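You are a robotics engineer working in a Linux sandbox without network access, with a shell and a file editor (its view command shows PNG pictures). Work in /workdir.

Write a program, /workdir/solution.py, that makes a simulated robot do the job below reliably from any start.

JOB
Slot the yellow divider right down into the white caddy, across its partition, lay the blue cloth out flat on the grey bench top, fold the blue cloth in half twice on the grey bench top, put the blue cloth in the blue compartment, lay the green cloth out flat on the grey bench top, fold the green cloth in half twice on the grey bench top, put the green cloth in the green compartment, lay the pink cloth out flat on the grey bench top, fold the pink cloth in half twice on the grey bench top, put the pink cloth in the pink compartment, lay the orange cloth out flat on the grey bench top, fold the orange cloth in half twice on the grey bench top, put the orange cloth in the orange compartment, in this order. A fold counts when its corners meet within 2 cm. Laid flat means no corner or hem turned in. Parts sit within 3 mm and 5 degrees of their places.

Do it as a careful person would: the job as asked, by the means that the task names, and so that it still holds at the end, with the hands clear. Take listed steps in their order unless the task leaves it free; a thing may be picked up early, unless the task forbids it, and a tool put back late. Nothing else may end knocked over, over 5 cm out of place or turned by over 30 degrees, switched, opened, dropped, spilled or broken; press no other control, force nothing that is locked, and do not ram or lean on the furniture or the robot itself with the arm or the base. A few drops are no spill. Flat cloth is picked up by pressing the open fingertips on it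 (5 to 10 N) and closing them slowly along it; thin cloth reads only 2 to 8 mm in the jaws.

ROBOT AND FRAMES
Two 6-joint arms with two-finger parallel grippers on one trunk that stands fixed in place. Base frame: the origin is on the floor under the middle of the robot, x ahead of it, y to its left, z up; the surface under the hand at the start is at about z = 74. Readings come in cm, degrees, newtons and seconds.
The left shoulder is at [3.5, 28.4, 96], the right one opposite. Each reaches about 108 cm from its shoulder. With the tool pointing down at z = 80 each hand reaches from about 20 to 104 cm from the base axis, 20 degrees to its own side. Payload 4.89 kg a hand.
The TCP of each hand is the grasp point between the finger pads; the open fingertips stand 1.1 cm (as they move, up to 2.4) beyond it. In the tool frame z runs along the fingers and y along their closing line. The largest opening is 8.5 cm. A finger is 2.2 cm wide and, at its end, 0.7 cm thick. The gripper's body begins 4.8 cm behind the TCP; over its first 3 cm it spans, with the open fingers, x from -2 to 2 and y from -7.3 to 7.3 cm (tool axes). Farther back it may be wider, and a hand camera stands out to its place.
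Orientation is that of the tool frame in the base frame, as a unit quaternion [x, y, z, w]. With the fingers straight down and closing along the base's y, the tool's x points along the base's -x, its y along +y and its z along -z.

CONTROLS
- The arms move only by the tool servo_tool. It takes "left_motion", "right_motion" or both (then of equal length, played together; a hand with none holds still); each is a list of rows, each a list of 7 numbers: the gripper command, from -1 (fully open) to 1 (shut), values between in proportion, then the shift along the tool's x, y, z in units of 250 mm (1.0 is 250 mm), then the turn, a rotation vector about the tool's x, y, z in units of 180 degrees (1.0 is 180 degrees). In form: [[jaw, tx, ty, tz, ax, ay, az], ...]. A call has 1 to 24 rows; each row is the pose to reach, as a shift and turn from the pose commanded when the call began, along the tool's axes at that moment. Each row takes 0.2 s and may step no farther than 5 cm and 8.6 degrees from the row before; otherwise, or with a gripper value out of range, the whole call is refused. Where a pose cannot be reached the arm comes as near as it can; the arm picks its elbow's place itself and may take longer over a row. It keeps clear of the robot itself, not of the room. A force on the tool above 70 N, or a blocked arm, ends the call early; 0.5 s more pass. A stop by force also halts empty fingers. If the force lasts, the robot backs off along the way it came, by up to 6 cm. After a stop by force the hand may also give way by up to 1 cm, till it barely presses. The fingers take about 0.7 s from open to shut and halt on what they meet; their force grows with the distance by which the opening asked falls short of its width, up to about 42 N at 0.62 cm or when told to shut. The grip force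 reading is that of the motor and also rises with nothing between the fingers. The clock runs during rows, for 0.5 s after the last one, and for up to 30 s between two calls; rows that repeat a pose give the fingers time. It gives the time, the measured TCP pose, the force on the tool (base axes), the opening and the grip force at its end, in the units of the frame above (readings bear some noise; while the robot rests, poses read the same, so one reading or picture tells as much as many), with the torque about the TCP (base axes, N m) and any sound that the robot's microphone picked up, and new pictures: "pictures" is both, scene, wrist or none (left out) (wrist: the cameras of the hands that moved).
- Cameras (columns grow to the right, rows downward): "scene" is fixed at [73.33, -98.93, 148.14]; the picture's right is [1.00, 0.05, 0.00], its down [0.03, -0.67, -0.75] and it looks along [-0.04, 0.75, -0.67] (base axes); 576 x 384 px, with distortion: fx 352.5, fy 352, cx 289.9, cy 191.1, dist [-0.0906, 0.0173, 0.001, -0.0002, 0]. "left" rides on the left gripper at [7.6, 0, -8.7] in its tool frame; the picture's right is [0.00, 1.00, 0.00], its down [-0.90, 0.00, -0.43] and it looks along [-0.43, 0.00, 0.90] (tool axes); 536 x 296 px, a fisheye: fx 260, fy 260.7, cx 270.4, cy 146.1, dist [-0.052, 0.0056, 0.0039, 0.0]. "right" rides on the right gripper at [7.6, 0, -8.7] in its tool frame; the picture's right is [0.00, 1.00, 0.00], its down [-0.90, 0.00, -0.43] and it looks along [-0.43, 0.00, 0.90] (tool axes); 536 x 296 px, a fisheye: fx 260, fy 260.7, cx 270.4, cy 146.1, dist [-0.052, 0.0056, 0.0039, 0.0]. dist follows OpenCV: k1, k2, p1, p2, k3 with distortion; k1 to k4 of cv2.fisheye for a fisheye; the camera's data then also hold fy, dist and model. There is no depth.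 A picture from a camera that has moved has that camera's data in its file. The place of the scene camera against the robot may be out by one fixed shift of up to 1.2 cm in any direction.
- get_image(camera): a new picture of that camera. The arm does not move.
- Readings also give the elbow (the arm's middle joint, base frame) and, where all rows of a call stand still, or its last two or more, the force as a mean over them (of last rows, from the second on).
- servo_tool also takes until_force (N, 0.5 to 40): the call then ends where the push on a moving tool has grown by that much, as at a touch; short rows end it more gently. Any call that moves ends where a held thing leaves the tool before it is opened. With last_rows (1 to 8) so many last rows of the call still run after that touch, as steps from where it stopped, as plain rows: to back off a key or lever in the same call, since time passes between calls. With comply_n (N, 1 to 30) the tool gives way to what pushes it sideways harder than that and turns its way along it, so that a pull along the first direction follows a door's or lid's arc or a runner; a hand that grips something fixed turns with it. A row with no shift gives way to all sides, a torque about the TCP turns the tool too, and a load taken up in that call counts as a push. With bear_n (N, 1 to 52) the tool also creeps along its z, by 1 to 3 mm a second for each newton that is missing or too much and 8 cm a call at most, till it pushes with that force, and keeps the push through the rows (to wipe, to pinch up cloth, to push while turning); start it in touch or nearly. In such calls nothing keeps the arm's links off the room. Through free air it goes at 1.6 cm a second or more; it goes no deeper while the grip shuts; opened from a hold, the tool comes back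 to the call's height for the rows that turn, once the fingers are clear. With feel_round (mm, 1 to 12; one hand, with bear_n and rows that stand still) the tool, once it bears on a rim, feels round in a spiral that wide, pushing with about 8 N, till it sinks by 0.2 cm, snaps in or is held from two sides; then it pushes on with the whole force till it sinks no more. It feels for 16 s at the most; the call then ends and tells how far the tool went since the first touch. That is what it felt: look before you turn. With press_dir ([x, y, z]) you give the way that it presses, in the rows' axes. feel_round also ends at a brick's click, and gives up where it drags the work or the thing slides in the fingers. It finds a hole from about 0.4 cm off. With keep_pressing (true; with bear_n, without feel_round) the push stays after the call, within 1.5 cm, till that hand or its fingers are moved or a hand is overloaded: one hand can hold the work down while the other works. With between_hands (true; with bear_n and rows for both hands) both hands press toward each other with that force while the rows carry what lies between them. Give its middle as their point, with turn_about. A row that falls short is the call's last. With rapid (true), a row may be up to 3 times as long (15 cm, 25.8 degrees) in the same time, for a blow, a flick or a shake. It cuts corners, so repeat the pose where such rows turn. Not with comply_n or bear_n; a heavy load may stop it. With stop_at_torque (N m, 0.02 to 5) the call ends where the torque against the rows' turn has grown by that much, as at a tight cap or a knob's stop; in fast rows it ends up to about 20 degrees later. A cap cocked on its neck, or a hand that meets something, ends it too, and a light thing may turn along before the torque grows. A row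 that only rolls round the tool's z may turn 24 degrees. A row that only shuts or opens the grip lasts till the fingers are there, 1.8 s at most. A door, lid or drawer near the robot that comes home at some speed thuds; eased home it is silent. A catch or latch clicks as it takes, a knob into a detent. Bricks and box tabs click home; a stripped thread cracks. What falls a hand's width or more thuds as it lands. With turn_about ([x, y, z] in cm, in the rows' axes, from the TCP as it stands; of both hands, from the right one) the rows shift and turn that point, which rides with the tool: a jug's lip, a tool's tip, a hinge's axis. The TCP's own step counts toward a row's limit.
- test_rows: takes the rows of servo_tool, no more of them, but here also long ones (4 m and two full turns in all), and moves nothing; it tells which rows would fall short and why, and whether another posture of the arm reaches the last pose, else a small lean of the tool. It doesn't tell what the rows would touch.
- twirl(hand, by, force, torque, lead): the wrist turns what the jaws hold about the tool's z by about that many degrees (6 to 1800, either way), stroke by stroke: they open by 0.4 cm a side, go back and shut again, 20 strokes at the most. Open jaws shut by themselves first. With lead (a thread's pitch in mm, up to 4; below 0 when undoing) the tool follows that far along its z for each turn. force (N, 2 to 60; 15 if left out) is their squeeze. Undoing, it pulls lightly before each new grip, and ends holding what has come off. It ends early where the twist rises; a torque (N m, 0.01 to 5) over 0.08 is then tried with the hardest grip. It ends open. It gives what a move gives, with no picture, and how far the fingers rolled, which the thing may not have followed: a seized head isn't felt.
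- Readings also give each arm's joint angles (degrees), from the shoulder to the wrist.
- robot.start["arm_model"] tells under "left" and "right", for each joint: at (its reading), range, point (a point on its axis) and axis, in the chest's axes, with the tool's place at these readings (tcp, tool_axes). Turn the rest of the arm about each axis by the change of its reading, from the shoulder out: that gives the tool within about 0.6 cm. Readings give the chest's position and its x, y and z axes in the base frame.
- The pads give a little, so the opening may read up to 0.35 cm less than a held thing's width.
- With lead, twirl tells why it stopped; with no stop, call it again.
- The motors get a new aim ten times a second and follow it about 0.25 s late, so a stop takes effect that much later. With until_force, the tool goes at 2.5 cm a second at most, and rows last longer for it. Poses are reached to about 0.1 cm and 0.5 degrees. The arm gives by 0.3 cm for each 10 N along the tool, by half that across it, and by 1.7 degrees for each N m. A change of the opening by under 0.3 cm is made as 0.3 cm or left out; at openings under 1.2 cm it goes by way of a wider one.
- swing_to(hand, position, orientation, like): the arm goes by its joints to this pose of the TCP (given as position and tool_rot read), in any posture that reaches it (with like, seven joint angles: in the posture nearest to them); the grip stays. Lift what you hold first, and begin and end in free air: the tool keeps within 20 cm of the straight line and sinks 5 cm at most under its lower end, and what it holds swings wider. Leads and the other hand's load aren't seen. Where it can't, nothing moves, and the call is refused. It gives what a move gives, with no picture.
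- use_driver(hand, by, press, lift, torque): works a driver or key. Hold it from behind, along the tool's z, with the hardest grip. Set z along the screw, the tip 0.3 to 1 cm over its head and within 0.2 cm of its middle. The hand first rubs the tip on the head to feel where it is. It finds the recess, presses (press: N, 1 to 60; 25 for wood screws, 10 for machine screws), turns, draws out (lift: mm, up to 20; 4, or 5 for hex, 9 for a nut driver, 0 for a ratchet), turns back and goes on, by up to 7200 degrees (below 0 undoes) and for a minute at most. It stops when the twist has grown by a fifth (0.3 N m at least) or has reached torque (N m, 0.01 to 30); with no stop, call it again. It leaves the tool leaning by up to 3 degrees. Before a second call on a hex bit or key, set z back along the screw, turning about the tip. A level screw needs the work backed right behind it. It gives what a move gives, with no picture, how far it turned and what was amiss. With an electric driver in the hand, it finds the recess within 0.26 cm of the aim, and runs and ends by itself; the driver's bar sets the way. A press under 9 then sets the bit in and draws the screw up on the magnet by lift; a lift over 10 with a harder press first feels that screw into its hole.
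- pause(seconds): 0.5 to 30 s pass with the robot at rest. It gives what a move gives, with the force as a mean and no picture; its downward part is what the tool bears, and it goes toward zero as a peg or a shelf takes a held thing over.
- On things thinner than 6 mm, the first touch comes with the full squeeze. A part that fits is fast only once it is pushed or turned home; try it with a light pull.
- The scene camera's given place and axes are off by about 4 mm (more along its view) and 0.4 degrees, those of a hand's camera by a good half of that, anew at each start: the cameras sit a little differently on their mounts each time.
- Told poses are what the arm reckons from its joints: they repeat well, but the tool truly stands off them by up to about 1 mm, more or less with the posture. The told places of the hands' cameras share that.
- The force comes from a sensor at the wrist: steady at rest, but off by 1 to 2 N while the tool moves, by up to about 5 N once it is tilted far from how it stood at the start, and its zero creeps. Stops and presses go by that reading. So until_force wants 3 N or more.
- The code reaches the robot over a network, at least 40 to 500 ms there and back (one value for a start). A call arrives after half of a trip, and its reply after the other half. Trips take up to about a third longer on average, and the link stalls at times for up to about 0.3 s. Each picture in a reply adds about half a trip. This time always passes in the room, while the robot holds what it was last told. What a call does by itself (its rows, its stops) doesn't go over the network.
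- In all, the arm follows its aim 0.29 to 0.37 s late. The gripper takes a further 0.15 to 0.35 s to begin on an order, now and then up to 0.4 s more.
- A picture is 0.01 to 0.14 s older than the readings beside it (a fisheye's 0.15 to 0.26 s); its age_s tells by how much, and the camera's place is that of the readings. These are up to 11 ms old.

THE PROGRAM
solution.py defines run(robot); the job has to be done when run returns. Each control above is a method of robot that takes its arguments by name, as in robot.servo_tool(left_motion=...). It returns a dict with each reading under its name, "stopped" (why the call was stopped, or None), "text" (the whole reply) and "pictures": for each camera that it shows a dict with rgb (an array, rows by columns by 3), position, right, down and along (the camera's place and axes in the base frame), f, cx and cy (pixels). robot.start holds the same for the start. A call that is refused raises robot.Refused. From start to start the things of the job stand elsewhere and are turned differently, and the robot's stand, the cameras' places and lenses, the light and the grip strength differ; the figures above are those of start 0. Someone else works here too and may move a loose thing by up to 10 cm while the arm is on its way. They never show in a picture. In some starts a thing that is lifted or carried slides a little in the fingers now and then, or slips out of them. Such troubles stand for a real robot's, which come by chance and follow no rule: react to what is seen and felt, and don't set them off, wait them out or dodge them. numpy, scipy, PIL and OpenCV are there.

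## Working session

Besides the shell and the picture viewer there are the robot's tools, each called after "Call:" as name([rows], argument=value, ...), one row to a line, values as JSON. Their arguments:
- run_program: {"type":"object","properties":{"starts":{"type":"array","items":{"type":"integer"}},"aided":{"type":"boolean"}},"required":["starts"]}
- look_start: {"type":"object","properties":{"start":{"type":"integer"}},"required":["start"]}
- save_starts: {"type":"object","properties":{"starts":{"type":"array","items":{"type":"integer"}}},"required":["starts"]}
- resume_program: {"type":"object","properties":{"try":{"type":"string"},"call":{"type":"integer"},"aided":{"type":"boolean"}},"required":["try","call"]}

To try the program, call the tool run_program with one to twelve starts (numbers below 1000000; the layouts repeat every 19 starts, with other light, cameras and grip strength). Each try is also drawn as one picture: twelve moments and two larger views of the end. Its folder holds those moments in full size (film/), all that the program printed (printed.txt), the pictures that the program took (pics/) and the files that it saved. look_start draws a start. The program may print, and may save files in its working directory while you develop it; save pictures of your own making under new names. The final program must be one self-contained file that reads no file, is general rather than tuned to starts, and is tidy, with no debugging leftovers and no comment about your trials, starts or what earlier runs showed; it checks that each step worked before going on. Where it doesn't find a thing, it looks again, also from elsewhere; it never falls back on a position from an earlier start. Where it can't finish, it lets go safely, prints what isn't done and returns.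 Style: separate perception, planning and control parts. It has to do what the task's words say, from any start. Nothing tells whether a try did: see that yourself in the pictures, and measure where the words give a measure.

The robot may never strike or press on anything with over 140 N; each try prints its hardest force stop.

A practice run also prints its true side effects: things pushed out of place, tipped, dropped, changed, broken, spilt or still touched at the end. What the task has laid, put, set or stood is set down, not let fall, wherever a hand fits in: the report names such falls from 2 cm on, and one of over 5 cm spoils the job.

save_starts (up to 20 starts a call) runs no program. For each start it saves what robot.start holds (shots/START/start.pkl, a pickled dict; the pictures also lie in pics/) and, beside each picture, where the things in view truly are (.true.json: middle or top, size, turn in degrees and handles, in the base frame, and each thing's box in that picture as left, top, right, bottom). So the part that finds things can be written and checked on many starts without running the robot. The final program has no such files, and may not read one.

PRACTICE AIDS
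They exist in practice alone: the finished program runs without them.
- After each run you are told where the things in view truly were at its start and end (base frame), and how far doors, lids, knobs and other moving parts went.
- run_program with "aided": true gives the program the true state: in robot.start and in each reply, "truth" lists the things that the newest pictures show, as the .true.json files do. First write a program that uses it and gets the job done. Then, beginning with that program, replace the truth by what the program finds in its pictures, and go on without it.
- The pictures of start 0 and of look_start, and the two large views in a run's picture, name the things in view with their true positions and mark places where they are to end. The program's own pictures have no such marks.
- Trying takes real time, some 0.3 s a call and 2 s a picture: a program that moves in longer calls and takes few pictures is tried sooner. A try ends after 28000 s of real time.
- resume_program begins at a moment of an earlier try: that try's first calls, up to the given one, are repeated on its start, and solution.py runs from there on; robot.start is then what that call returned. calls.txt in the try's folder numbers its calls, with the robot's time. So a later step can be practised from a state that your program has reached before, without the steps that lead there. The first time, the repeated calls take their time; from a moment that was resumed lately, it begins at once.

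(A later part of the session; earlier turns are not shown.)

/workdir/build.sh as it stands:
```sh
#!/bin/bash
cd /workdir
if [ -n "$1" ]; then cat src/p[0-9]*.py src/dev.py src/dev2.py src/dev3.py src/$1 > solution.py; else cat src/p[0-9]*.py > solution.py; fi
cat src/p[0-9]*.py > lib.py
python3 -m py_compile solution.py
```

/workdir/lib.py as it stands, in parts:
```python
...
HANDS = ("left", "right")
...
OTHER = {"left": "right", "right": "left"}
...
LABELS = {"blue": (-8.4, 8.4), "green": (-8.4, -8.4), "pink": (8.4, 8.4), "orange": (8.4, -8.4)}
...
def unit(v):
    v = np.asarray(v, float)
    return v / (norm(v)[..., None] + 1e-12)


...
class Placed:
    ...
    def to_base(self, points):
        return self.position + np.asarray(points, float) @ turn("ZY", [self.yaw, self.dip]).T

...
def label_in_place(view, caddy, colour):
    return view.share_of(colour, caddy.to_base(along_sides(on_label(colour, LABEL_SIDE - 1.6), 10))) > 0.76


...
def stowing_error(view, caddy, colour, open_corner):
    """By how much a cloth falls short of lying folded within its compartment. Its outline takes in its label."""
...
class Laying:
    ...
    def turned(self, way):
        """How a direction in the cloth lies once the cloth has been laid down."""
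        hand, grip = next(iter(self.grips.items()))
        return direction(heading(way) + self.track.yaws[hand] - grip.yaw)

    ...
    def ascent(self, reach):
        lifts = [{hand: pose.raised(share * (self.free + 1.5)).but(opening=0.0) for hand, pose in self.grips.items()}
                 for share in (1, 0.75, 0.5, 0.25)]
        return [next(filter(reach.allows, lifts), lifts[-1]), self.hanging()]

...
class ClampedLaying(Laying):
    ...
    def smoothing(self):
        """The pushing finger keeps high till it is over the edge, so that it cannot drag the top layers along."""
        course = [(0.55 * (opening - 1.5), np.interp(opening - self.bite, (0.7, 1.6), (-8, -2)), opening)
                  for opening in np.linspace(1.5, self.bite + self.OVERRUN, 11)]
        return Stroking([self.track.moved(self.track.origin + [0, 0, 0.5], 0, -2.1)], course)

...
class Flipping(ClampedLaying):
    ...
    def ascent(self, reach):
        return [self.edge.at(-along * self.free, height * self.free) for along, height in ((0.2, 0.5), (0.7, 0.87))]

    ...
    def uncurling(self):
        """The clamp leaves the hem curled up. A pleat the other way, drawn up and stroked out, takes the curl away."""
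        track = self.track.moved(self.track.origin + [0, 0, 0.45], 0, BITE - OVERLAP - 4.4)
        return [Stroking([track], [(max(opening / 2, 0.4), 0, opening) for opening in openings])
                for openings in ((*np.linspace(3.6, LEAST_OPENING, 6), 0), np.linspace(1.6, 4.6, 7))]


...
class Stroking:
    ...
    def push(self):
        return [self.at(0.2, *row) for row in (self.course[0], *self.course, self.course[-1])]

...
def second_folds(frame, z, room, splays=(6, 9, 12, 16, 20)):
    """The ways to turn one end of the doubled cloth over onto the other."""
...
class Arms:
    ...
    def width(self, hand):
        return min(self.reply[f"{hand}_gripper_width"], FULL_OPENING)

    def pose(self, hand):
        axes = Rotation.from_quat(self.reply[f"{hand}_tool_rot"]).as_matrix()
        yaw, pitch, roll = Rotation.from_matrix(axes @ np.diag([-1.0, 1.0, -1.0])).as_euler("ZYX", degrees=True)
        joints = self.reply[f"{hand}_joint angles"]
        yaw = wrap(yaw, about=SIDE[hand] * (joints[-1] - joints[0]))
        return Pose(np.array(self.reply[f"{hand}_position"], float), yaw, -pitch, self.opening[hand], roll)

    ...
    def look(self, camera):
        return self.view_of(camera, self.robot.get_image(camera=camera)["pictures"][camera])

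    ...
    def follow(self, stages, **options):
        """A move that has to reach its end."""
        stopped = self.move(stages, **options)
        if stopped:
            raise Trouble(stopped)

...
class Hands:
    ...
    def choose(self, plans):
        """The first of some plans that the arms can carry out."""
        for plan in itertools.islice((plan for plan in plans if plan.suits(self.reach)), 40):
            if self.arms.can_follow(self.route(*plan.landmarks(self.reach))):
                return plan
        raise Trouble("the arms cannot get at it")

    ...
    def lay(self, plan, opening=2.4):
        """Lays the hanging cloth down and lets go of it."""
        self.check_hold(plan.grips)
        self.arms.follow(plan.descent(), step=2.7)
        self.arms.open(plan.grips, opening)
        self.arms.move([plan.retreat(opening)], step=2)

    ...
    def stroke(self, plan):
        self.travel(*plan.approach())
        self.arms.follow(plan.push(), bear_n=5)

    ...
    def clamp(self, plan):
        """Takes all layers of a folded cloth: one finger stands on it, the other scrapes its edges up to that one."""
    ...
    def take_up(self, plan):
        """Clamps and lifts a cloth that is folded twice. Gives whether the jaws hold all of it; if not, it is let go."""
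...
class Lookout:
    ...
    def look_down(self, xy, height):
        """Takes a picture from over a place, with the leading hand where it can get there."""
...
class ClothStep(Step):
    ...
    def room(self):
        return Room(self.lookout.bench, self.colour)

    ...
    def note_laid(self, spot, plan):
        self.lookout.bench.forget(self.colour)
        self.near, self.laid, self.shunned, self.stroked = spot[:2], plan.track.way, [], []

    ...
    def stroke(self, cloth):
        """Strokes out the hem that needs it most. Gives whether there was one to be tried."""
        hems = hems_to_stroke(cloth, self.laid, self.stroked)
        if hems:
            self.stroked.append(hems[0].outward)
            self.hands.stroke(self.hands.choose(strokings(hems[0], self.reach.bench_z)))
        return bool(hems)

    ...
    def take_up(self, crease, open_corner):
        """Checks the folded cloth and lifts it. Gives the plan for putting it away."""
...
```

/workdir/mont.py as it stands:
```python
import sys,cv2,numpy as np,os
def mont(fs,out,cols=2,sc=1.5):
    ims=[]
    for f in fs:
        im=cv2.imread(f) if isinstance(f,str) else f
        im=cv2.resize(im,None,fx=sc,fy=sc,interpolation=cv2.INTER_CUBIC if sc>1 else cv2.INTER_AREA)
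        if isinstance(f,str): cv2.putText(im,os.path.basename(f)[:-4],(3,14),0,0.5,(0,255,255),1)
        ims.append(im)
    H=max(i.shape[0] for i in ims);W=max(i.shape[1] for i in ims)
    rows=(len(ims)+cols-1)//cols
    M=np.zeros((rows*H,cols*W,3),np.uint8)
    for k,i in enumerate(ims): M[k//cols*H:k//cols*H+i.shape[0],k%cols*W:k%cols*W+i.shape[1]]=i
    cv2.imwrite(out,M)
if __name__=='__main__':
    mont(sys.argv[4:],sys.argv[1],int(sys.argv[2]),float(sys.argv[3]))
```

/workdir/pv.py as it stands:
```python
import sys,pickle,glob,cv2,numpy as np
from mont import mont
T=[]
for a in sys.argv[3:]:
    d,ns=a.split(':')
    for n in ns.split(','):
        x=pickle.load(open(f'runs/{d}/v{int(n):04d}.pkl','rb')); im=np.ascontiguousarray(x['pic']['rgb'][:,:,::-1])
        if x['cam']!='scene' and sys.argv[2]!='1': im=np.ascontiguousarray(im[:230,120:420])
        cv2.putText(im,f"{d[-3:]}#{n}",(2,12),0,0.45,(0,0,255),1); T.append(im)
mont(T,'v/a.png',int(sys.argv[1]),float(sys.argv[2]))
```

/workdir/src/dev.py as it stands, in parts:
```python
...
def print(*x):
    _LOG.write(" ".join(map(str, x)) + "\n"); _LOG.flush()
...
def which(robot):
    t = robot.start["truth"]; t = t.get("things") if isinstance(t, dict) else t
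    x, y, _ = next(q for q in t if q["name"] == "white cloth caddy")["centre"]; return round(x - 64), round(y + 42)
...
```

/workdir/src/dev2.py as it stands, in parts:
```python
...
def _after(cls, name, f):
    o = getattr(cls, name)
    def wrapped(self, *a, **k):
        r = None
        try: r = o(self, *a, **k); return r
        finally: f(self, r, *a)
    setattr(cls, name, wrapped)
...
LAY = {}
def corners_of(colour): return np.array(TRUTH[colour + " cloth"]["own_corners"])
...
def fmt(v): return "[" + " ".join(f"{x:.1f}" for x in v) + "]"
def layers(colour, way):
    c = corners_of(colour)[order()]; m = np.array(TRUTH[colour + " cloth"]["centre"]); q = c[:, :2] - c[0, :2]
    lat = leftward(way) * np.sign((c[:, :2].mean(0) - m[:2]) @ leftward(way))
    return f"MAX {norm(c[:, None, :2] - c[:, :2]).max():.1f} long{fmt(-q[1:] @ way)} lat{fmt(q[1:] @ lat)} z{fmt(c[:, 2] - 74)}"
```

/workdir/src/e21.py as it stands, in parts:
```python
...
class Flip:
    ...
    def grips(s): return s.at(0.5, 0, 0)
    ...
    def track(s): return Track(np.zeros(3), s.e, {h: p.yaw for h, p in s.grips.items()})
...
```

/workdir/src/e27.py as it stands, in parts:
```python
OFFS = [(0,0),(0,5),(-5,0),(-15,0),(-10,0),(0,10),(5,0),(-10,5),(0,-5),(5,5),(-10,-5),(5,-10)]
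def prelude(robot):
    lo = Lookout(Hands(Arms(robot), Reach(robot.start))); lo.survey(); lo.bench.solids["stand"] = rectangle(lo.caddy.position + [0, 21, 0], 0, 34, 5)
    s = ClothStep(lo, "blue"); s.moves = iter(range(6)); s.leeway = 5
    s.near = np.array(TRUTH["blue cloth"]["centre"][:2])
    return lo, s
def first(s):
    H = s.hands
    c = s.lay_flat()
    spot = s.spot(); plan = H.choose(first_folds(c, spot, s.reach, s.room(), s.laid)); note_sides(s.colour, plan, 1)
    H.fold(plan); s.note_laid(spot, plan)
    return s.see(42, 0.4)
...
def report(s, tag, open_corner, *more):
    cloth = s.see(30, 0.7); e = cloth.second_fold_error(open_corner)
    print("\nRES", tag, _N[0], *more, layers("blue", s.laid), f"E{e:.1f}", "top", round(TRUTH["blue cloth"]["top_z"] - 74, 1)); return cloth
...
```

```bash
cd /workdir && sed -n 53,80p runs/039_start227/log.txt | cut -c1-230; python3 pv.py 3 1 039_start227:45,58,63
```

```text
  #44 277s t=112.5 see_cloth>look_down>look_from | r [62.42, -0.3, 110.67] F[-0.4, 0.41, 0.39] w8.53 g0.0
  #45 see_cloth>look_down>look_from>look right
SEE 45 blue 0.4 | t112 [25.6 12.6 25.6 12.6] d0.6 | T [25.6 0.5 25.2 0.6 25.8 25.0] [0.1 0.7 0.8 1. ] 0.51 top1.3
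  #46 test 10 every row is in reach
PLAN 45 [('l', 77.6, -7.3, -120.1, 9.0), ('r', 73.4, -14.6, 59.9, 9.0)] | 2 way150   
  #47 284s t=118.1 clamp>travel>follow | l [77.81, -7.12, 76.31] F[-1.2, 1.1, 3.6] w5.84 g0.3 | r [73.44, -14.89, 76.34] F[0.4, -0.6, 2.5] w5.84 g0.4
  #48 292s t=121.4 trial>clamp | l [76.07, -5.97, 76.63] F[1.6, -0.7, 5.2] w1.41 g0.1 | r [71.52, -13.79, 76.73] F[1.1, -1.4, 4.6] w1.36 g0.1
  #49 298s t=123.5 trial>clamp | l [75.62, -5.75, 76.68] F[-0.64, -1.31, 4.69] w0.21 g40.1 | r [71.08, -13.56, 76.78] F[2.44, 1.19, 5.32] w0.36 g39.7
  #50 301s t=124.7 trial>clamp | l [75.39, -5.53, 77.76] F[-1.0, -2.0, 0.3] w0.21 g39.9 | r [70.78, -13.61, 77.71] F[1.1, 1.6, 0.3] w0.36 g39.4
W [0.21, 0.36]
  #51 307s t=126.6 trial>follow | l [70.01, -2.47, 84.02] F[-0.2, -0.2, 0.4] w0.21 g40.1 | r [65.43, -10.3, 84.04] F[0.2, -0.3, 0.4] w0.36 g39.7
  #52 318s t=129.2 trial>lay>follow | l [58.01, 3.92, 77.74] F[-0.8, 0.8, -0.1] w0.21 g39.8 | r [53.54, -3.74, 77.7] F[0.2, -0.9, 0.7] w0.36 g40.0
  #53 323s t=131.1 trial>lay>open | l [58.0, 3.91, 77.73] F[-0.52, 0.91, -0.15] w2.79 g0.1 | r [53.53, -3.74, 77.69] F[-0.11, -1.09, 0.73] w2.75 g0.1
  #54 326s t=132.5 trial>lay | l [54.97, 5.76, 79.58] F[-0.7, 0.7, -0.7] w2.79 g0.0 | r [50.43, -2.03, 79.57] F[-0.2, -1.0, 0.9] w2.75 g0.1
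  #55 330s t=135.8 trial>stroke>travel>follow | l [61.45, 1.99, 77.28] F[0.4, 0.3, 0.4] w1.47 g0.1 | r [56.95, -5.8, 77.35] F[0.3, -0.1, 0.7] w1.41 g0.1
  #56 340s t=139.2 trial>stroke>follow | l [58.8, 3.45, 76.33] F[0.6, 0.4, 1.6] w6.49 g0.5 | r [54.33, -4.31, 76.56] F[0.6, -0.3, 1.6] w6.51 g0.1
  #57 344s t=143.3 see_cloth>look_down>look_from | l [46.11, 50.08, 103.86] F[-0.81, 0.91, 0.52] w8.53 g0.1 | r [62.49, 2.52, 93.51] F[-0.15, 0.73, 0.32] w8.36 g0.0
  #58 see_cloth>look_down>look_from>look right
SEE 58 blue 0.7 | t143 [13.3 12.7 12.7 12.9] d0.7 | T [2.5 0.8 1.4 0.5 1.9 2.1] [0.1 1.4 2.  0.7] 0.27 top2.0
E0.41 st1.9

RES F 58 0.36/0.21 M 2.5 2.9 [-2.5 -1.7 -0.5][0.7 0.7 0.2] z[1.4 2.0 0.7 0.1] E0.4 top 2.0
  #59 350s t=147.8 trial>stroke>travel>follow | l [58.75, 3.55, 77.03] F[0.3, 0.4, 0.6] w3.63 g0.0 | r [54.1, -4.14, 76.95] F[0.1, -0.6, 1.4] w3.59 g0.1
  #60 361s t=151.2 trial>stroke>follow | l [59.87, 2.96, 76.9] F[-0.5, 0.1, 5.0] w0.32 g39.8 | r [55.27, -4.94, 76.96] F[-0.7, 0.2, 5.7] w0.27 g39.7
  #61 370s t=153.8 trial>follow | l [58.23, 3.87, 76.6] F[2.0, 0.1, 3.7] w4.68 g0.1 | r [53.73, -4.0, 76.67] F[1.2, -0.8, 3.5] w4.68 g1.0
  #62 374s t=157.9 see_cloth>look_down>look_from | l [45.91, 50.03, 103.71] F[-0.39, 0.85, 0.23] w8.48 g0.1 | r [62.5, 2.46, 93.51] F[-0.18, 0.59, 0.25] w8.53 g0.0
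  #63 see_cloth>look_down>look_from>look right
SEE 63 blue 0.7 | t158 [12.9 13.  12.7 12.2] d0.7 | T [3.1 2.0 0.9 0.5 1.3 2.6] [0.1 2.4 1.2 0.5] 0.27 top2.4
```

View /workdir/v/a.png

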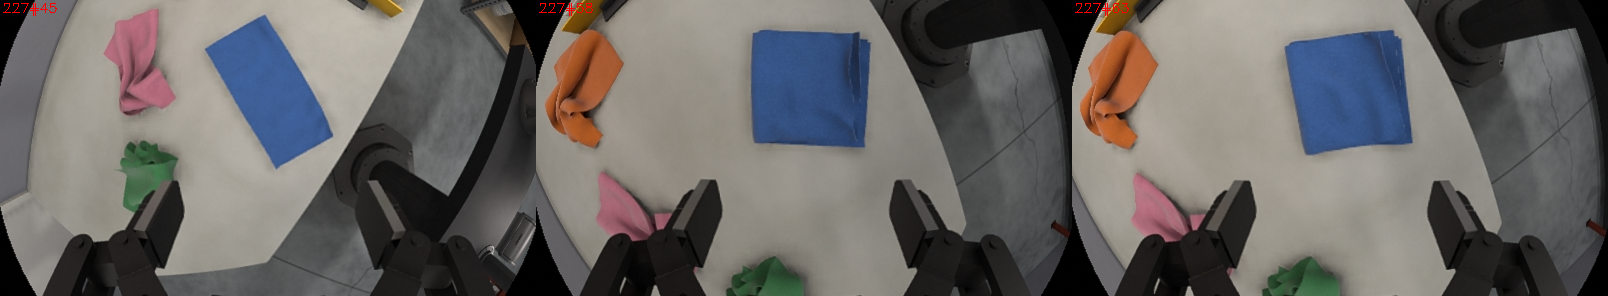

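```bash
cd /workdir && { cat src/eh.txt; cat <<'EOF'
def trial(robot):
    lo, s = prelude(robot); H, A = s.hands, s.arms
    k = OFFS.index(which(robot)); b = (3.3, 3.9)[k % 2]; s.BITES = b,; H.FOUR_LAYERS = 0.12
    doubled = first(s); z = s.reach.bench_z; crease = s.laid
    f = H.choose(second_folds(doubled.frame, z, s.room())); e = f.track.way; LAY[2] = (corners_of("blue")[:, :2] - doubled.middle) @ e
    open_corner = unit(e - crease); oh = min(HANDS, key=lambda h: f.grips[h].xy @ crease)
    H.clamp(f); A.follow(f.ascent(s.reach), step=2.7); w = f"{A.width(oh):.2f}/{A.width(OTHER[oh]):.2f}"; H.lay(f, 2.8); H.stroke(f.smoothing())
    s.note_laid(doubled.middle + 6.4 * e, f); zs = fmt([A.pose(h).position[2] - 76 for h in (oh, OTHER[oh])])
    p1, p2 = f.uncurling(); H.stroke(p1); A.follow(p2.push(), bear_n=5)
    report(s, "d", open_corner, w, zs)
    Ws = []; _after(Hands, "clamp", lambda self, r, c: Ws.append([self.arms.width(h) for h in c.grips][0]))
    plan = s.take_up(crease, open_corner); (hand,) = plan.grips; Ws.append(A.width(hand))
    A.follow(plan.ascent(s.reach), step=2.7); label_in_place(A.look(hand), lo.caddy, "blue"); w = A.width(hand); A.look("scene")
    top = lambda: round(TRUTH["blue cloth"]["top_z"] - 74, 1); mid = lo.caddy.to_base([*LABELS["blue"], 0])[:2]
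    H.lay(plan, 2.8); A.look(hand); before = layers("blue", plan.turned(e))[:10], top()
    H.stroke(plan.smoothing()); view = lo.look_down(mid, 30)
    E = stowing_error(view, lo.caddy, "blue", plan.turned(open_corner))
    print("\nRES    ", b, Ws, w, *before, layers("blue", plan.turned(e)), top(), f"E{E:.1f}", fmt(np.array(TRUTH["blue cloth"]["centre"][:2]) - mid))
EOF
} > src/e28.py && ./build.sh e28.py && python3 mock.py 0 2>&1 | tail -3; grep RES /tmp/mock/log.txt | cut -c1-200
```

```text
clock 168.2
RES d 61 0.60/0.60 [0.7 0.7] M 18.0 18.0 [-0.0 12.7 12.7][12.7 12.6 -0.1] z[0.1 0.1 0.1 0.1] E-0.7 top 1
RES     3.3 [0.6, 0.6] 0.6 M 18.0 18. 1 M 18.0 18.0 [-12.7 -12.7 -0.0][-0.0 12.7 12.7] z[0.1 0.1 0.1 0.1] 1 E-0.2 [0.3 -1.0]
```

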